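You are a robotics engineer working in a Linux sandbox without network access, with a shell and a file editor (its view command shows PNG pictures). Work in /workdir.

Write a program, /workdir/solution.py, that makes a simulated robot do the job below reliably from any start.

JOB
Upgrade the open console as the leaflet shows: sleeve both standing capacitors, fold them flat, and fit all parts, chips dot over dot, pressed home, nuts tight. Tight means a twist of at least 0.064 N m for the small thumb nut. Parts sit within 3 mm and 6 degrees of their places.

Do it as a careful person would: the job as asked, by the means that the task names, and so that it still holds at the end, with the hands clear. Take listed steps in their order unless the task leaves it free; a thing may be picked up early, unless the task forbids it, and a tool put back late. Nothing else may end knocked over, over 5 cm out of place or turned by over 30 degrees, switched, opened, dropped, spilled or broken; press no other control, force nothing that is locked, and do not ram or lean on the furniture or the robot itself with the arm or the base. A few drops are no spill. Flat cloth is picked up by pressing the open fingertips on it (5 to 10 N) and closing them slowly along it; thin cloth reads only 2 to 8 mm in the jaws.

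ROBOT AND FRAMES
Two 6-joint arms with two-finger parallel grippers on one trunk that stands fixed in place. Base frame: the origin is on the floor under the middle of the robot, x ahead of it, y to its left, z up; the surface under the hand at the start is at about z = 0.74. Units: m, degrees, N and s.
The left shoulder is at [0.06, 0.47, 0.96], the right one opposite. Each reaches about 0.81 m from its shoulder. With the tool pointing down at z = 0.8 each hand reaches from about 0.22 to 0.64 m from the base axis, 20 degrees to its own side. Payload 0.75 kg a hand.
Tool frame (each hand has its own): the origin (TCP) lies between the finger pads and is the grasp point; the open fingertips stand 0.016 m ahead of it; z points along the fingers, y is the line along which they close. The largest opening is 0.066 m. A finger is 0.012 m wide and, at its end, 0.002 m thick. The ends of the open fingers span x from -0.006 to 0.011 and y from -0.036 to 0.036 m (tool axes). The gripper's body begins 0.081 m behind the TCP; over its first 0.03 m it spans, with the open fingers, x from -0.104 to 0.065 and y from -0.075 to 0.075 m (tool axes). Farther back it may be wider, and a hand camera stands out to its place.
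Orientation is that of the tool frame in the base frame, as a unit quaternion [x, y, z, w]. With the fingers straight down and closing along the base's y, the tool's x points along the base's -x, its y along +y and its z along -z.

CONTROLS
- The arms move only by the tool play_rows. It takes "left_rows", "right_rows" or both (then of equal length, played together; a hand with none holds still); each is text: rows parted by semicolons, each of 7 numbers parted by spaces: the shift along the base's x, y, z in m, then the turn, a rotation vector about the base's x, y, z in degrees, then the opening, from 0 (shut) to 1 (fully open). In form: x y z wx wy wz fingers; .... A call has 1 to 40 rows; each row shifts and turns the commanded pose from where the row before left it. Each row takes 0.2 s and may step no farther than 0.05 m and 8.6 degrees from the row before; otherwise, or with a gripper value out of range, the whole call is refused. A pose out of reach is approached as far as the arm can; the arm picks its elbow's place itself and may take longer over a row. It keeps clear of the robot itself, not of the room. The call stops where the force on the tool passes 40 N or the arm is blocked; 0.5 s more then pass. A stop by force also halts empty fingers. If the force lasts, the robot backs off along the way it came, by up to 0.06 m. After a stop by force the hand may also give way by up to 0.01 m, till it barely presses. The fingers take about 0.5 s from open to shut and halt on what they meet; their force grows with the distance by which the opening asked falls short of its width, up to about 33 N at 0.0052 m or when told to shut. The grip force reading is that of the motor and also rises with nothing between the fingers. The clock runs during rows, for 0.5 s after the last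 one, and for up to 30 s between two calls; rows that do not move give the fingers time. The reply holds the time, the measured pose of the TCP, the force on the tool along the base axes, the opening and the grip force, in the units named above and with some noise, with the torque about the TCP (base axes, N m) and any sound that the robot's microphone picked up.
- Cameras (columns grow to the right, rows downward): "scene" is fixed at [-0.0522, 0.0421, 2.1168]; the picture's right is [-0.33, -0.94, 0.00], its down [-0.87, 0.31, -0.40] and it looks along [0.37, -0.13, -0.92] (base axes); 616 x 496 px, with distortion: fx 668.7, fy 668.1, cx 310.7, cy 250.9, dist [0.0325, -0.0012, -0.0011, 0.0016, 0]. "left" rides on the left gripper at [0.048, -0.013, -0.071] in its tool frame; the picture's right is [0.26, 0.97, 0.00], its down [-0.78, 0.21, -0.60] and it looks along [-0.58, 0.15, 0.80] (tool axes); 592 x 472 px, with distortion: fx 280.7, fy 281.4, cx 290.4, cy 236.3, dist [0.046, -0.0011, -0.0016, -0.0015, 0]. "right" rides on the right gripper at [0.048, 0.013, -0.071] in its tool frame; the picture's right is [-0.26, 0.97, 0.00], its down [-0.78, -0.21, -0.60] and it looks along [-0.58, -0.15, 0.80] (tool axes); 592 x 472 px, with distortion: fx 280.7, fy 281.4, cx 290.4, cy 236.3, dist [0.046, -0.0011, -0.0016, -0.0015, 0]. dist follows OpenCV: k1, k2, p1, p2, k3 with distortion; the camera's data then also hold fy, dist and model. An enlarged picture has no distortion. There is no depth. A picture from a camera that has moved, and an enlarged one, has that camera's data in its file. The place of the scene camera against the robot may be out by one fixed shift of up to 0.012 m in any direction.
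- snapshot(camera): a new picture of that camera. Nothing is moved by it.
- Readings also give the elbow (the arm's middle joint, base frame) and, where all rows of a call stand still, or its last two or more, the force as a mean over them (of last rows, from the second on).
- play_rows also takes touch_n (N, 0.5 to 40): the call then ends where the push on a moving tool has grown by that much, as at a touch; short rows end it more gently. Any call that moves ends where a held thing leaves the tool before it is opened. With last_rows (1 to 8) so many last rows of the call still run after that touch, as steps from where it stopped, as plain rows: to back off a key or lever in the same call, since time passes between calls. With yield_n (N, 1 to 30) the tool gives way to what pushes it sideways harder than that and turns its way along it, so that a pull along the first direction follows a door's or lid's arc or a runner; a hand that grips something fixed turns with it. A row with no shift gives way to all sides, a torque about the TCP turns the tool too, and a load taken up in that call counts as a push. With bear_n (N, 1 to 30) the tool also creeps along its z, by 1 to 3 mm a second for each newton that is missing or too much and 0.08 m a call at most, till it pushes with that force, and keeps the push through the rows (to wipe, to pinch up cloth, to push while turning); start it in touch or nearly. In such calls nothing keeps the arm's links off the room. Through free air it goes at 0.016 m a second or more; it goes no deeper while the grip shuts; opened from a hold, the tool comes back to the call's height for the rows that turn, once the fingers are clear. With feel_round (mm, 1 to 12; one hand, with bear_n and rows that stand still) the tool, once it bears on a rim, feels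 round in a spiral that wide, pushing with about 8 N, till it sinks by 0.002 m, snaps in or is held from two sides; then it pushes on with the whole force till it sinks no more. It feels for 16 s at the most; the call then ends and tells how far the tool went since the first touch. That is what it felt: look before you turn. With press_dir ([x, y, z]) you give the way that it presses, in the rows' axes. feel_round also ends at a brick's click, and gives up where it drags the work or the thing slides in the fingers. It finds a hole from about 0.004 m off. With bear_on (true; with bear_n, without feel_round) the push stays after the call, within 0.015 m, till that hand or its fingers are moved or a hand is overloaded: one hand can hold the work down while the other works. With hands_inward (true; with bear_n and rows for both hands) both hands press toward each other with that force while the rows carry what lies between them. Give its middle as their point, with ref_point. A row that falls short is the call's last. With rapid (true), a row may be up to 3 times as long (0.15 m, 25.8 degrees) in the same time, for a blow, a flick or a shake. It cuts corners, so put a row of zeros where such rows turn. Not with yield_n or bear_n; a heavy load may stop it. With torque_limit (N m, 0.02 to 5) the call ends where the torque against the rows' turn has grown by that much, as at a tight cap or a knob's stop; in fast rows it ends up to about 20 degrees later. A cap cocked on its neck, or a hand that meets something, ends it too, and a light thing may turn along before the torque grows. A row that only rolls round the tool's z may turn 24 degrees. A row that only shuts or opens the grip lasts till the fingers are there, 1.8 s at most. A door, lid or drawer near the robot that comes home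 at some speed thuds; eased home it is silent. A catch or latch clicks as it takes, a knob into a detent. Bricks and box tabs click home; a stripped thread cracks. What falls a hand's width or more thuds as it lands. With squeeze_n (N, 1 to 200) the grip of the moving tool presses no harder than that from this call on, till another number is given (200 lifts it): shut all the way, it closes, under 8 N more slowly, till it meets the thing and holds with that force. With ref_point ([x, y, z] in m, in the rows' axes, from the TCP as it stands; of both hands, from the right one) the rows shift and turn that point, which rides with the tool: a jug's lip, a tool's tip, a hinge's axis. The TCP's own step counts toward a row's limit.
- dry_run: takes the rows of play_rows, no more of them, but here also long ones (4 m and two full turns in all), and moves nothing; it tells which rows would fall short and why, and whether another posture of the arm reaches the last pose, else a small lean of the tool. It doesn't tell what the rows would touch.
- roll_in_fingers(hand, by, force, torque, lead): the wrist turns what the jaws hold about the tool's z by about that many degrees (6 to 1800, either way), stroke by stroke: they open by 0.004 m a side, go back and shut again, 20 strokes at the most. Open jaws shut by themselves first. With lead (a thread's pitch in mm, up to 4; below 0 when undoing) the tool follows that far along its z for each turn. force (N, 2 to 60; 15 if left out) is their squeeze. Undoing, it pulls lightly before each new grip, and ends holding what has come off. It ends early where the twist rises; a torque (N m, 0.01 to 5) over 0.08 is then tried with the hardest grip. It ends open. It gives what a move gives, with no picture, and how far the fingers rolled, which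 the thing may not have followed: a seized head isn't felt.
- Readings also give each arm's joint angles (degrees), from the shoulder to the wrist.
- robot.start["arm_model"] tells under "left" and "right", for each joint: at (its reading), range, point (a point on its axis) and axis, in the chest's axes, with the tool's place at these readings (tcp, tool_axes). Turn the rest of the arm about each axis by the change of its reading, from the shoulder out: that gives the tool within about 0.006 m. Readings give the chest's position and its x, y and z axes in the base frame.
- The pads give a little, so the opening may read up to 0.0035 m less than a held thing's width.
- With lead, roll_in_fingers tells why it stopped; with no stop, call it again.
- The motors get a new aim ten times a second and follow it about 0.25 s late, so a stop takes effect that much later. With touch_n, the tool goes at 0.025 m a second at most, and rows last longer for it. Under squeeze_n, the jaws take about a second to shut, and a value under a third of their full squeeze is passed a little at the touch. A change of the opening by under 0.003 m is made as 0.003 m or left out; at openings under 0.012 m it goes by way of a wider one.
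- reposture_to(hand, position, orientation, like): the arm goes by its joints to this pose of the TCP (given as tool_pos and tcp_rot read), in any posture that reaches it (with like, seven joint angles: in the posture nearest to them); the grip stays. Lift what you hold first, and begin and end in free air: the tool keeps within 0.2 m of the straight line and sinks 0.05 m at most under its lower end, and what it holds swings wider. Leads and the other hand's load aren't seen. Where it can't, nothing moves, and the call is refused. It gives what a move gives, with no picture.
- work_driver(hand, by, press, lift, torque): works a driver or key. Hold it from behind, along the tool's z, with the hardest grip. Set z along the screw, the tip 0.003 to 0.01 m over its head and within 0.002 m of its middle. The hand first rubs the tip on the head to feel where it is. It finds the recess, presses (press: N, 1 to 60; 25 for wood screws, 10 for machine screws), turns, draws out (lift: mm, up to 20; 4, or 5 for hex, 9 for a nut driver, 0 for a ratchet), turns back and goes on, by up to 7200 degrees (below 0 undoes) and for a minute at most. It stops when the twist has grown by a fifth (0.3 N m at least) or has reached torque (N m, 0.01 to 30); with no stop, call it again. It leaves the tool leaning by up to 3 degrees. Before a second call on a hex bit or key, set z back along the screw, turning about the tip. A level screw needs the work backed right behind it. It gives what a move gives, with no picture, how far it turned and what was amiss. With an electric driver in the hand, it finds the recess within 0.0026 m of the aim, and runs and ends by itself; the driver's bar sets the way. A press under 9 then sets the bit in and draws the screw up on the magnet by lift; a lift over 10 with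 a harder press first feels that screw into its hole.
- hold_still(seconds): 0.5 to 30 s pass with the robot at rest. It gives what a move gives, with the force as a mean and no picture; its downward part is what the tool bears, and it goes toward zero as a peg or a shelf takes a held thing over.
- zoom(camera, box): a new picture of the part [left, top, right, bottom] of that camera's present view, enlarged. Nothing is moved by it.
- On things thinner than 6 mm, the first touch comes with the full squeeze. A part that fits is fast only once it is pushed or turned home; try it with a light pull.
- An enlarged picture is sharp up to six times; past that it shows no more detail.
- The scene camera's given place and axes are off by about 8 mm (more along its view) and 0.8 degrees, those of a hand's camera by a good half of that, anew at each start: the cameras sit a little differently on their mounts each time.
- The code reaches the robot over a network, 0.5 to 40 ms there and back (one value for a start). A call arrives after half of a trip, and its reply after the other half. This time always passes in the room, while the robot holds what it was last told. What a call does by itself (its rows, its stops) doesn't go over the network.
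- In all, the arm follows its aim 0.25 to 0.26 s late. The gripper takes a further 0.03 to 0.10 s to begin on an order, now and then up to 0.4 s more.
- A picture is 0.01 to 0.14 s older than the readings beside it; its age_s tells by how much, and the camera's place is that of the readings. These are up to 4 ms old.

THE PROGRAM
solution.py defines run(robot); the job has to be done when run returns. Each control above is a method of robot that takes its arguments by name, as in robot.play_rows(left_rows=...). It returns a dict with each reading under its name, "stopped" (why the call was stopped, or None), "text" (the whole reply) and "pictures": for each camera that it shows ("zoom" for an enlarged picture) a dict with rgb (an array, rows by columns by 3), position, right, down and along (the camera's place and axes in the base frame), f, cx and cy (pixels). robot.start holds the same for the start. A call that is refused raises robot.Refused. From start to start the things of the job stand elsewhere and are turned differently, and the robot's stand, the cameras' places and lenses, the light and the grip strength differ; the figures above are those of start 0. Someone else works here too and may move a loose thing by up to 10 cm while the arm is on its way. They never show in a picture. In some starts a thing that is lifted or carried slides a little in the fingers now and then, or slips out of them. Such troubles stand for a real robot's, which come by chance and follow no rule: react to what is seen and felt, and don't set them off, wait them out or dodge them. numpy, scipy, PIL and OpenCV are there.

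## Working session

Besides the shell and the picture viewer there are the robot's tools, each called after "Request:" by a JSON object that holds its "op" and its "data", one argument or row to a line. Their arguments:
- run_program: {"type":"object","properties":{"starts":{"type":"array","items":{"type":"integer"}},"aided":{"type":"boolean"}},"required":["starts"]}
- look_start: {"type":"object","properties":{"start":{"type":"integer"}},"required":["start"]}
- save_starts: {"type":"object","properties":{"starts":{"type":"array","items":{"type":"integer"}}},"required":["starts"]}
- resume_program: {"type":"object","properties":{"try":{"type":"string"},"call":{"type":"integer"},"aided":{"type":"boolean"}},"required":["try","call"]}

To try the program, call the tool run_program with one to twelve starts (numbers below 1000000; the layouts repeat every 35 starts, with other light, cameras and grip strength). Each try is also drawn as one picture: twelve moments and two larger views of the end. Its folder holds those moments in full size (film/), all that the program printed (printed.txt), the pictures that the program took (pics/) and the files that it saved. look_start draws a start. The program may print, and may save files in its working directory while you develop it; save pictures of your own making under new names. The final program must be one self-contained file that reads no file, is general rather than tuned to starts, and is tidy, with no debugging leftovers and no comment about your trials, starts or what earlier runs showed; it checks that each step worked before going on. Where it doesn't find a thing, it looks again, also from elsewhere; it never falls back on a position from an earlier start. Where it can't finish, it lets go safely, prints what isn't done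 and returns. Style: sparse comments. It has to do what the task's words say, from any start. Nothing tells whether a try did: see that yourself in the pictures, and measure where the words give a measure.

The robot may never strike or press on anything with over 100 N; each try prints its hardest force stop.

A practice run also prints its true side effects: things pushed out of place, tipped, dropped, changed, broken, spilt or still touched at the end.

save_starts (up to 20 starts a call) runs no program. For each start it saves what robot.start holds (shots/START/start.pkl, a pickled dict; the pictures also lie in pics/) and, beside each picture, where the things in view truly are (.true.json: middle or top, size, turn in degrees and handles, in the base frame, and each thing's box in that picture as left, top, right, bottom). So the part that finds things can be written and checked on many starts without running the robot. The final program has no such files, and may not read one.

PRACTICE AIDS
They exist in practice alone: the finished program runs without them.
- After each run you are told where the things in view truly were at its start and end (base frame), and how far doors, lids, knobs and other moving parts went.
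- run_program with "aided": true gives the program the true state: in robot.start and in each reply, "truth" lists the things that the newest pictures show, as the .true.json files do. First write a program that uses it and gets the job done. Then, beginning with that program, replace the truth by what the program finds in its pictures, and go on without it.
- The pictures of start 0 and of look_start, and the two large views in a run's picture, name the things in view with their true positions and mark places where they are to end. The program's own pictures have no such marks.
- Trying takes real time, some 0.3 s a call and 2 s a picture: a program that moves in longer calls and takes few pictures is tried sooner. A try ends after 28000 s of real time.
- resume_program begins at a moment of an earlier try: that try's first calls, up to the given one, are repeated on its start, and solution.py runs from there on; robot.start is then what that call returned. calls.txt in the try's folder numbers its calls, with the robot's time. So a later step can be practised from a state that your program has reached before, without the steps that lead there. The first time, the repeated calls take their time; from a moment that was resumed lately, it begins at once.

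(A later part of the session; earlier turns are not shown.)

```bash
cd /workdir; cat src/f_bench.py src/g_sight.py src/h_plan.py
```

```text
from e_room import *


# ---------------------------------------------------------------- the bench

CONSOLE, TRAY = Shape(console_pieces(), 2.0), Shape(tray_pieces(), 4.0)
MAT_EDGE = Shape([MAT, *MAT_LINES, box(300, 720, (-5, 5), weight=0), box((150, 400), 600, (-5, 5), weight=0)], 3.0, 150)
PARKED = {'left': (270, 375, 1010), 'right': (280, -450, 1010)}


def level(M, z):
    """The same place and heading, level and at the given height."""
    return pose(rot(EZ, np.arctan2(M[1, 0], M[0, 0])), (M[0, 3], M[1, 3], z))


def green_outline(view):
    """The middle and heading of the largest green patch, and whether it has the board's size."""
    rgb = view.soft(1.5)
    green = (rgb[..., 1] > 1.12 * rgb[..., 0] + 6) & (rgb[..., 1] > 1.08 * rgb[..., 2] + 3) & (view.blocked == 0)
    green = cv2.morphologyEx(green.astype(np.uint8), cv2.MORPH_CLOSE, np.ones((7, 7), np.uint8))
    patches = cv2.findContours(cv2.morphologyEx(green, cv2.MORPH_OPEN, np.ones((5, 5), np.uint8)),
                               cv2.RETR_EXTERNAL, cv2.CHAIN_APPROX_NONE)[0]
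    grounds = [view.on_level(c[:, 0], FLOOR + PCB)[:, :2].astype(np.float32) for c in patches]
    grounds = [g for g in grounds if norm(g.mean(0) - [470, -50]) < 300]
    if not grounds:
        return None
    middle, size, heading = cv2.minAreaRect(max(grounds, key=cv2.contourArea))
    return pose(rot(EZ, (heading + 90 * (size[0] < size[1])) * DEG), (*middle, FLOOR))


class Part:
    """A part and where it lies; once it is fitted, seat is its pose on the console."""

    def __init__(self, kind, M, worth=0.0, likeness=0.0):
        self.kind, self.pose, self.worth, self.likeness = kind, M, worth, likeness
        self.seat, self.dotted, self.fast, self.studied, self.presses, self.turned = None, False, False, 0, 0, 0.0

    @property
    def middle(self):
        return apply(self.pose, self.kind.middle)

    @property
    def top(self):
        return apply(self.pose, self.kind.outer)[:, 2].max()


class Bench:
    """What is known of the bench, and how the arms are measured against it."""

    def __init__(self, robot):
        self.robot = robot
        self.arms = [Arm(robot, side) for side in ('right', 'left')]
        self.console = self.tray = self.mat = None
        self.fitted, self.loose, self.clutter, self.folded, self.surveyed = [], [], [], [False, False], False
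        self.random = np.random.default_rng(0)
        self._board = None, None

    def set_console(self, M, near=None):
        """Takes the console as level; a point on it that is given stays where M has it."""
        self.console = level(M, FLOOR)
        if near is not None:
            self.console = shift(apply(M, near) - apply(self.console, near)) @ self.console
        for part in self.fitted:
            part.pose = self.console @ part.seat

    def capacitor(self, k):
        """The pose on the console of a capacitor's pivot, with z along the capacitor."""
        return pose(rot(EX, np.pi / 2 * self.folded[k]), (*CAPACITORS[k], CAP_PIVOT))

    def board(self):
        """The console with all that is fitted, as one shape."""
        state = [p.seat.tobytes() for p in self.fitted] + self.folded
        if state != self._board[0]:
            pieces = CONSOLE.pieces + [CAPACITOR.placed(self.capacitor(k), 0.3) for k in (0, 1)]
            for part in self.fitted:
                pieces += [p.placed(part.seat, 0.3) for p in part.kind.shape.pieces if p.weight >= 0.5]
            self._board = state, Shape(pieces, 2.0)
        return self._board[1]

    def terrain(self, without=(), bare=False):
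        land = Terrain(TABLE)
        x, y = (455, -50) if self.mat is None else self.mat[:2, 3]
        unsure = 50 * (self.mat is None)
        for lo, hi in (((0, -190), (175, 190)), ((0, -800), (950, y - 535)), ((x - 75 - unsure, y + 555 - unsure), (950, 800))):
            land.raise_to(corners((*lo, 0), (*hi, 0)), 2000)
        for rise in range(0, 330, 10):
            land.raise_to(corners((x + 162 - unsure + 0.25 * rise, y - 350, 0), (950, y + 240, 0)), TABLE + rise + 10)
        land.raise_to(corners((x + 175, y + 370, 0), (950, 800, 0)), TABLE + 50)
        if not self.surveyed:
            land.raise_to(corners((190, -800, 0), (950, 800, 0)), FLOOR + 35)
            land.raise_to(corners((x - 150, y - 210, 0), (950, y + 190, 0)), FLOOR + 62)
            return land
        land.add([box(300, 720, (-5, 0))] + TRAY.pieces, self.tray)
        land.add([box(262, 172, (0, PCB + 2.6))] + CONSOLE.pieces, self.console)
        for k in (0, 1):
            land.add([CAPACITOR, LEAD], self.console @ self.capacitor(k))
        for part in self.fitted + ([] if bare else self.loose + self.clutter):
            if part not in without:
                land.add(part.kind.hull, part.pose)
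        return land

    def parking(self, arm):
        return arm.solve(pose(rot(EY, np.pi), PARKED[arm.side]))

    def park(self, arm):
        travel(arm, self.parking(arm), self.terrain())

    def find_console(self, arm):
        """Finds the console with no knowledge of where it stands."""
        aim = np.array([470, -50, FLOOR + PCB])
        for attempt in range(6):
            q, rays = viewpoints(arm, aim, 380, self.terrain())
            cost = angle(rays, -EZ) + 0.3 * np.abs(q[:, 5] - q[:, 0]) + self.random.uniform(0, 0.2 * attempt, len(q))
            travel(arm, q[np.argmin(cost)], self.terrain())
            view = arm.look()
            M = green_outline(view)
            if M is not None:
                fits = [fit_edges(CONSOLE, view, M @ pose(rot(EZ, turn)), reach, stiffness(30, 8))
                        for turn in (0, np.pi) for reach in (12, 24)]
                fit = max(fits, key=lambda f: f.score)
                spy.log('find', [f.score for f in fits], fit.seen); spy.show(view, 'find', (CONSOLE, fit.pose))  #dev
                if fit.score > 0.45:
                    return view, fit
                aim = apply(M, [0, 0, PCB])
        raise Trouble('the console was not found')

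    def take_sighting(self, arm, view, fit):
        tool = inv(fit.pose) @ view.camera @ inv(arm.mount)
        doubt = 0.3 * np.linalg.inv(carried(fit.info, tool)) + np.linalg.inv(stiffness(0.35, 0.12))
        arm.learn(self.console @ tool, np.linalg.inv(doubt))

    def calibrate(self, arm):
        """Learns the arm's errors from pictures of the console, taken in unlike postures."""
        view, fit = self.find_console(arm)
        first = self.console is None
        if first:
            self.console = level(fit.pose, FLOOR)
        self.take_sighting(arm, view, fit)
        for attempt in range(14):
            misses = attempt + 1 - len(arm.sightings)
            point = self.console[:3, 3] + [-20, 50 if arm.side == 'left' else -50, PCB]
            q, rays = viewpoints(arm, point, (230, 190, 160)[min(attempt, 2)], self.terrain())
            seen = np.array([s[0] for s in arm.sightings])
            novelty = np.min(norm((q[:, None] - seen) * [3, 1.5, 1, 1, 2, 0.5]), 1)
            cost = 0.25 * effort(q, arm.goal) - novelty + 3 * np.maximum(angle(rays, -EZ) - 40 * DEG, 0)
            travel(arm, q[np.argmin(cost + self.random.uniform(0, 0.2 + 0.3 * misses, len(q)))], self.terrain())
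            view = arm.look((60, 0, 532, 376))
            wide = len(arm.sightings) < 4
            fit = track(CONSOLE, view, self.console, 45 if wide else 15, stiffness(20, 6), (-4, 0, 4) if wide else (0,))
            fit = fit_edges(CONSOLE, view, fit.pose, 8, stiffness(20, 6))
            spy.log('cal', fit.score, fit.seen, untwist(inv(self.console) @ fit.pose) / [1, 1, 1, DEG, DEG, DEG])  #dev
            if fit.score > 0.47 and fit.seen > 300:
                self.take_sighting(arm, view, fit)
            if len(arm.sightings) >= 7:
                break
        if len(arm.sightings) < 4:
            raise Trouble('the console could not be measured')
        spy.log('calibrated', arm.side, arm.offsets / DEG, untwist(arm.base), untwist(self.console))  #dev

    def square_up(self):
        """Shifts and turns all that is known so that the measured shoulders lie where the robot has them."""
        true = np.array([arm.chain.shoulder for arm in self.arms])
        seen = np.array([apply(arm.base, arm.chain.shoulder) for arm in self.arms])
        back = shift(true.mean(0) * [1, 1, 0]) @ pose(swing((seen[1] - seen[0]) * [1, 1, 0], true[1] - true[0]))
        back = back @ shift(-seen.mean(0) * [1, 1, 0])
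        self.console = back @ self.console
        for arm in self.arms:
            arm.base, arm.sightings = back @ arm.base, [(q, back @ tool, info) for q, tool, info in arm.sightings]
        spy.log('square', norm(seen[1] - seen[0]), untwist(self.console))  #dev

    def prepare(self):
        for arm in self.arms:
            arm.repose(self.parking(arm))
        for arm in self.arms:
            for turn in (0, 25, -25, 50):
                if turn:
                    travel(arm, self.parking(arm) + [0, 0, 0, 0, 0, turn * DEG], self.terrain())
                if arm.find_mount():
                    break
        for arm in self.arms:
            self.calibrate(arm)
            self.park(arm)
        self.square_up()
from g_paint import *


# ---------------------------------------------------------------- looking for parts

class Eyes(Bench):
    """Keeps clues to where parts lie, and shares the missing kinds out among them."""

    def __init__(self, robot):
        super().__init__(robot)
        self.clues, self.phantoms = [], []

    def clear_for(self, arm):
        for other in self.arms:
            if other is not arm and effort(other.q, self.parking(other)) > 12 * DEG:
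                self.park(other)

    def look_down(self, point, distance, size, arms=None, whim=0.0):
        """A picture of a point from as nearly overhead as can be; whim is how far off that it may be by chance."""
        land, best = self.terrain(), (np.inf, None, None)
        wish = unit(np.r_[np.tan(whim) * unit(self.random.normal(size=2)), -1])
        for farther in (0, 40, 90):
            for arm in arms or self.arms:
                q, rays = viewpoints(arm, point, distance + farther, land)
                cost = angle(rays, wish) + 0.1 * effort(q, arm.goal) + 0.1 * (effort(arm.q, self.parking(arm)) < 12 * DEG)
                if len(q) and cost.min() < best[0]:
                    best = cost.min(), arm, q[np.argmin(cost)]
            if best[0] < 50 * DEG:
                break
        _, arm, q = best
        if arm is None:
            return None
        self.clear_for(arm)
        arm.opening = JAWS
        travel(arm, q, land)
        return arm.look_at(point, size)

    def find_tray(self):
        """Finds the tray from a picture of each end."""
        guess, views = shift(*(self.console[:2, 3] - [20, 0]), FLOOR), []
        for attempt in range(3):
            for arm, side in zip(self.arms, (-1, 1)):
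                view = self.look_down(apply(guess, [0, 220 * side, 0]), 380, 480, [arm], 0.2 * attempt)
                views += [view] * (view is not None)
            starts = [shift(x, y, 0) @ guess for x in (-40, 0, 40) for y in (-40, 0, 40)]
            score, self.tray = best_in_views(TRAY, views[-2:], starts)
            if score > 0.4:
                self.mat = self.tray
                return
        raise Trouble('the tray was not found')

    def wanted(self):
        kinds = [kind for kind, _ in STEPS]
        for part in {*self.fitted, *[arm.load for arm in self.arms if arm.load]}:
            kinds.remove(part.kind)
        return kinds

    def kinds(self):
        return [kind for kind in KINDS if kind in self.wanted()]

    def on_console(self, point):
        return bool(np.all(np.abs(apply(inv(self.console), point)[:2]) < [131, 86]))

    def ground(self, point):
        return np.r_[point[:2], FLOOR + PCB * self.on_console(point)]

    def sort_clues(self):
        self.loose = share_out(self.clues, self.wanted())
        self.clutter = [c for c in self.clues if c.likeness > 0.5 and all(overlap(c, p) < 0.2 for p in self.loose)]

    def forget(self, part):
        self.clues = [c for c in self.clues if overlap(c, part) < 0.2]
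        self.sort_clues()

    def take_in(self, view, point, radius, studied=0):
        found = Sight(self, view, point).parts(self.kinds(), point, radius, self.terrain(bare=True))
        for clue in found:
            clue.studied = studied
            doubtful = self.on_console(clue.middle) or any(overlap(clue, p) > 0.5 for p in self.phantoms)
            if clue.likeness > 0.4 or not doubtful:
                self.clues.append(clue)
        self.sort_clues()
        spy.show(view, 'look', *[(p.kind.sketch, p.pose) for p in self.loose if p in found]); spy.state('look', point=point, radius=radius, tray=self.tray, mat=self.mat, console=self.console, seen=view.n)  #dev

    def scan(self, points, distance, radius, whim=0.0, until=None):
        """Looks round each point in turn, till there is a fair clue to the given kind."""
        for point in points:
            point = self.ground(point)
            view = self.look_down(point, distance, 2 * radius + 80, whim=whim)
            if view is not None:
                before = list(self.loose)
                self.take_in(view, point, radius)
                if any(p.kind is until and p.likeness > 0.35 and p not in before for p in self.loose):
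                    return True
        return False

    def grid(self, xs, ys):
        return [apply(self.mat, [x, y, 0]) for row, y in enumerate(ys) for x in xs[::1 - 2 * (row % 2)]]

    def survey(self):
        self.find_tray()
        views = [(point, self.look_down(point, 300, 245, [self.arms[int(point[1] > -10)]]))
                 for point in self.grid((-130, 0, 130), (375, 250, 125, 0, -125, -250, -375))]
        views = [(point, view) for point, view in views if view is not None]
        ends = [min(views, key=lambda v: norm(v[0] - apply(self.tray, [-150, y, 0])))[1] for y in (-220, 220)]
        self.mat, self.surveyed = mat_under(self.tray, ends), True
        spy.log('tray', untwist(self.tray), untwist(inv(self.tray) @ self.mat))  #dev
        while views:
            point, view = views.pop()
            self.take_in(view, point, 80)
        spy.log('survey', *[f'\n    {p.kind.name} {p.middle} up {p.pose[2, 2]:.2f} worth {p.worth:.0f} like {p.likeness:.2f} {p.dotted}' for p in self.loose + self.clutter])  #dev

    def study(self, part):
        """Replaces the clues at a part's place by what a close picture shows."""
        point, radius = self.ground(part.middle), 24
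        view = self.look_down(point, 170, 120, whim=0.25 * min(part.studied, 1))
        if view is None:
            part.studied += 1
            return
        self.clues = [c for c in self.clues if c is not part and (norm((c.middle - point)[:2]) > radius - 4 or in_view(view, c) < 0.8)]
        self.take_in(view, point, radius, part.studied + 1)
        spy.log('study', part.kind.name, point, *[f'{p.kind.name} {p.middle} up {p.pose[2, 2]:.2f} worth {p.worth:.0f} like {p.likeness:.2f} {p.dotted};' for p in self.loose if norm(p.middle - point) < 40])  #dev

    def look_round(self, kind, point):
        """Looks for a part that has been moved or dropped near a point."""
        spy.log('look round', kind.name, point)  #dev
        if not self.scan([point], 330, 110, until=kind):
            self.scan([point + [x, y, 0] for x, y in ((-60, -60), (60, -60), (60, 60), (-60, 60))], 260, 70, 0.15, kind)

    def recheck(self, part):
        self.study(part)
        if not any(p.kind is part.kind and p.likeness > 0.2 and norm((p.middle - part.middle)[:2]) < 30 for p in self.loose):
            self.look_round(part.kind, part.middle)

    def search(self, kind, attempt):
        """Looks over the whole bench again, in another way at each attempt."""
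        spy.log('search', kind.name, attempt)  #dev
        strips = self.grid((-168,), np.arange(-210, 211, 70)) + self.grid((168,), np.arange(210, -211, -70))
        board = [apply(self.console, [x, y, 0]) for x, y in ((-85, -42), (0, -42), (85, -42), (85, 42), (0, 42), (-85, 42))]
        ways = [(self.grid((-150, -30, 90, 170), np.arange(-420, 421, 120)), 250, 70), (strips, 180, 42), (board, 200, 52),
                (self.grid((-140, 0, 140), np.arange(520, -521, -130)), 300, 80)]
        if kind in (SLEEVE, MEMORY, GRAPHICS, SINK):
            ways[:2] = ways[1::-1]
        self.scan(*ways[attempt % len(ways)], 0.1 + 0.05 * attempt, kind)

    def see_console(self, view, screens=(), near=None):
        """Measures the console in a picture; tells whether that went well."""
        board = self.board()
        fit = track(board, view, self.console, 5, stiffness(4, 1), screens=screens, grain=0.5)
        if fit.score < 0.58:
            wide = track(board, view, self.console, 22, stiffness(10, 2), (-4, -2, 0, 2, 4), screens)
            fit = wide if wide.score > fit.score + 0.05 else fit
        spy.log('console', fit.score, fit.seen, untwist(inv(self.console) @ fit.pose) / [1, 1, 1, DEG, DEG, DEG])  #dev
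        if fit.score > 0.48:
            self.set_console(fit.pose, near)
        return fit if fit.score > 0.48 else None

    def check_console(self):
        """Finds the console again after it may have been moved."""
        for attempt in range(4):
            view = self.look_down(apply(self.console, [0, 0, PCB]), 260, 260, whim=0.2 * attempt)
            if view is not None:
                rough = track(self.board(), view, self.console, 45, stiffness(20, 3), range(-12, 13, 3))
                if rough.score > 0.45:
                    self.set_console(rough.pose)
                    return self.see_console(view)
            if attempt == 1:
                self.clear_for(self.arms[0])
                self.set_console(self.find_console(self.arms[0])[1].pose)


def best_in_views(shape, views, starts):
    """The level pose of a large shape that suits all the views best, and its score."""
    prior, best = stiffness((20, 20, 1), (0.3, 0.3, 1)), (0.0, starts[0])
    for view in views:
        M = max((track(shape, view, M, 25, prior, grain=1.6) for M in starts), key=lambda f: f.score).pose
        fits = [fit_edges(shape, other, M, 10, prior) for other in views]
        best = max(best, (np.mean([f.score for f in fits]), blend(fits[0].pose, fits[-1].pose, 0.5)), key=lambda b: b[0])
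    return best[0], level(best[1], FLOOR)


def mat_under(tray, views):
    """The mat's pose: the shift from the tray's at which its edge stands out most."""
    steps, score = np.array([[x, y, 0] for x in range(-25, 26) for y in range(-25, 26)]), 0
    for view in views:
        P, _, out, tone, *_ = MAT_EDGE.edges(apply(inv(tray), view.camera[:3, 3]))
        u = [view.project(apply(tray, (P + side * out)[(tone < 0) & (P[:, 0] < -150)] + steps[:, None])) for side in (-1.2, 1.2)]
        inside, outside = (sample(view.soft(1.5), v).sum(2) + 30 for v in u)
        score += np.sum(np.clip(np.log(outside / inside), 0, 0.5) * view.free(u[0]) * view.free(u[1]), 1)
    return tray @ shift(steps[np.argmax(score)])
from g_sight import *


# ---------------------------------------------------------------- choosing how to hold a part

TIP_CORNERS = np.array([[x, y, TIP] for x in (-2, 8.8) for y in (0, 2)])
HAND_OUTLINE = np.concatenate([corners((-38, -75, -111), (38, 75, -79)), corners((-106, -24, -140), (-45, 24, -93)),
                               corners((38, -28, -95), (62, 28, -66)), corners((-42, -42, -240), (42, 42, -130))])
MARGINS = ((5.0, 0.0), (3.0, 0.25), (1.6, 0.7))


class NoHold(Trouble):
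    """The fingers have no room at a part."""


def hand_cost(arm, tools, terrain, gap, rise=30.0, lean_cost=0.7):
    """How awkward each tool pose is, coming down from above; infinite where it can't be done."""
    cost = np.full(len(tools), np.inf)
    lean = np.arccos(np.clip(-tools[:, 2, 2], -1, 1))
    k = np.flatnonzero(lean < 72 * DEG)
    q, raised = arm.solve(tools[k]), arm.solve(shift(0, 0, rise) @ tools[k])
    fine = arm.reaches(q, 0.5 * DEG) & arm.reaches(raised, 0.5 * DEG)
    k, q = k[fine], q[fine]
    fine = terrain.over(tools[k], HAND_OUTLINE, True) > 4
    k, q = k[fine], q[fine] / DEG
    room = terrain.body_room(tools[k], gap)
    strain = (np.maximum(56 - q[:, 2], 0) / 24) ** 2 + (np.maximum(np.abs(q[:, 3]) - 50, 0) / 60) ** 2
    strain += (np.maximum(32 - q[:, 4], 0) / 18) ** 2 + (np.maximum(np.abs(q[:, 5]) - 120, 0) / 80) ** 2
    cost[k] = np.where(room > 4, strain + lean_cost * (lean[k] / (45 * DEG)) ** 2 + 3 / np.maximum(room, 1), np.inf)
    return cost


class Chances:
    """The cost of each hold on a part at one pose, and which of its like poses and which opening that takes."""

    def __init__(self, arm, kind, M, terrain, seat=False, floor=None, lean_cost=0.7):
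        G, poor, grips = kind.holds()
        widths = np.array([g.width for g in grips])
        likes = M @ kind.likes[::1 if floor is None or not kind.round else 2]
        self.pose, self.likes = M, likes
        self.cost = np.full(poor.shape, np.inf)
        self.like, self.margin = np.zeros(poor.shape, int), np.zeros(poor.shape)
        for width in np.unique(widths):
            ways = np.flatnonzero((widths == width) & [g.fits or not seat for g in grips])
            tools = (likes[:, None] @ G[ways, 4]).reshape(-1, 4, 4)
            coarse = hand_cost(arm, tools, terrain, min(width + 10, JAWS), lean_cost=lean_cost)
            coarse = (coarse + 3 * np.abs(tools[:, 2, 1]) * kind.round).reshape(len(likes), -1)
            for rank in np.argsort(coarse, 0)[:1 if floor is not None else 10]:
                use = np.isfinite(coarse[rank, np.arange(len(ways))])
                if use.any():
                    self._weigh(ways[use], rank[use], coarse[rank[use], np.flatnonzero(use)], G, width, terrain, floor)

    def _weigh(self, ways, like, coarse, G, width, terrain, floor):
        tools = (self.likes[like][:, None] @ G[ways]).reshape(-1, 4, 4)
        if floor is not None:
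            tips = np.concatenate(both_fingers(TIP_CORNERS, width + 10))
            rooms = [np.min(tools[:, 2, :3] @ tips.T, 1) + tools[:, 2, 3] - floor]
        else:
            swept = [terrain.tip_room(tools, min(width + 2 * m, JAWS)) for m in (0, 1.6, 3.2, 5, 6.6)]
            rooms = [np.min(swept[:n], 0) for n in (5, 4, 3)]
        for room, (margin, extra) in zip(rooms, MARGINS):
            cost = np.where(room > -0.2, extra + 0.3 / (np.maximum(room, 0) + 0.7), np.inf).reshape(len(ways), -1)
            cost = cost + coarse[:, None]
            better = cost < self.cost[ways]
            for mine, new in ((self.cost, cost), (self.like, like[:, None]), (self.margin, margin)):
                mine[ways] = np.where(better, new, mine[ways])


class Move:
    """One hold on a part, from where it lies to its seat or to a free spot."""

    def __init__(self, arm, kind, start, end, index, final):
        G, _, grips = kind.holds()
        self.arm, self.hold, self.final = arm, G[index], final
        self.axis, self.width = grips[index[0]].axis, grips[index[0]].width
        self.like = inv(start.pose) @ start.likes[start.like[index]]
        self.target = end.likes[end.like[index]]
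        self.openings = [min(self.width + 2 * c.margin[index], JAWS) for c in (start, end)]


def free_spots(terrain, mat, radius):
    """Level places with nothing near, and their heights."""
    grid = np.stack(np.meshgrid(np.arange(200, 640, 2.0), np.arange(-520, 440, 2.0), indexing='ij'), -1)
    height = terrain.height(grid)
    on_table = grid[..., 0] > mat[0, 3] - 186
    room = np.max([2 * cv2.distanceTransform(((height == z) & on_table).astype(np.uint8), cv2.DIST_L2, 5)
                   for z in (FLOOR, TABLE)], 0)
    spots = []
    for wish in ((330, 0), (340, 130), (340, -140), (400, 230), (400, -260)):
        cost = norm(grid - wish) + 25 * (height == TABLE) + 4 * np.maximum(radius + 22 - room, 0)
        i, j = np.unravel_index(np.argmin(np.where(room > radius + 7, cost, np.inf)), cost.shape)
        if room[i, j] > radius + 7 and all(norm(grid[i, j] - s[:2]) > 30 for s in spots):
            spots.append(np.r_[grid[i, j], height[i, j]])
    return spots


def resting_places(bench, kind, terrain, headings=12):
    return [(pose(rot(EZ, turn * 2 * np.pi / headings), spot) @ rest, spot[2]) for spot in free_spots(terrain, bench.mat, kind.radius)
            for rest in kind.rests for turn in range(1 if kind.round and abs(rest[2, 2]) > 0.9 else headings)]


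def place_for_load(bench, arm):
    """A pose on a free spot at which the part can be let go as it is held."""
    kind, terrain = arm.load.kind, bench.terrain()
    targets = [M @ like for M, _ in resting_places(bench, kind, terrain, 24) for like in kind.likes]
    odd, R = len(targets), (arm.tool @ arm.held)[:3, :3]
    targets += [pose(R, spot - R @ kind.middle * [1, 1, 0] - EZ * np.min(kind.outer @ R[2]))
                for spot in free_spots(terrain, bench.mat, kind.radius)]
    targets = np.reshape(targets, (-1, 4, 4))
    tools = targets @ inv(arm.held)
    cost = hand_cost(arm, tools, terrain, arm.gap + 8) + norm(tools[:, :3, 3] - arm.tips) / 500 - 0.3 * targets[:, 2, 2]
    cost[odd:] += 4
    near = np.argsort(cost)[:300]
    cost = cost[near] + np.maximum(-terrain.tip_room(tools[near], arm.gap + 8), 0)
    if not np.isfinite(cost.min(initial=np.inf)):
        raise Trouble(f'no place for the {kind.name}')
    return targets[near[np.argmin(cost)]]


def plan(bench, part, seat, barred=()):
    """The first move of the cheapest way to the seat; with no seat, to a free spot, and chips face up."""
    kind, terrain = part.kind, bench.terrain([part])
    lean_cost = 2.0 if kind is NUT else 0.7
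    G, poor, _ = kind.holds()
    starts = [Chances(arm, kind, part.pose, terrain) for arm in bench.arms]
    for start, arm in zip(starts, bench.arms):
        for side, tool in barred:
            near = np.einsum('ij,...ij', tool[:3, :3], start.likes[start.like][..., :3, :3] @ G[..., :3, :3]) > 2.9
            start.cost = start.cost + 1.5 * near * (side == arm.side)
    ends = [] if seat is None else [Chances(arm, kind, seat, terrain, True, lean_cost=lean_cost) for arm in bench.arms]
    choices = [(starts[a].cost + poor + end.cost, a, end, True) for a, end in enumerate(ends)]
    if min([c[0].min() for c in choices], default=np.inf) > 4.0:
        places = resting_places(bench, kind, bench.terrain() if seat is None and kind not in CHIPS else terrain)
        stages = [[Chances(arm, kind, M, terrain, floor=floor) for arm in bench.arms] for M, floor in places]
        costs = np.array([[c.cost for c in stage] for stage in stages]).reshape(-1, 2, *poor.shape)
        direct = np.array([end.cost for end in ends]) if ends else np.inf
        left = np.array([0 if seat is None and (kind not in (*CHIPS, CARD) or M[2, 2] > 0.9) else np.inf for M, _ in places])
        for _ in range(3):
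            onward = np.minimum(direct, np.min(costs + left[:, None, None, None], 0, initial=np.inf))
            left = np.minimum(left, 1.2 + np.min(costs + poor + onward, (1, 2, 3)))
        choices += [(starts[a].cost + poor + stage[a].cost + rest, a, stage[a], False)
                    for stage, rest in zip(stages, left) for a in (0, 1)]
    cost, a, end, final = min(choices, key=lambda c: c[0].min(), default=(np.array(np.inf), 0, None, False))
    if not np.isfinite(cost.min()):
        raise NoHold(f'no way to hold the {kind.name}')
    index = np.unravel_index(np.argmin(cost), cost.shape)
    spy.log('plan', kind.name, bench.arms[a].side, 'final' if final else 'stage', cost.min(), starts[a].cost[index], poor[index], end.cost[index], 'tip', apply(G[index], TIP_MIDDLE), 'z', G[index][:3, 2], 'y', G[index][:3, 1])  #dev
    return Move(bench.arms[a], kind, starts[a], end, index, final)
```

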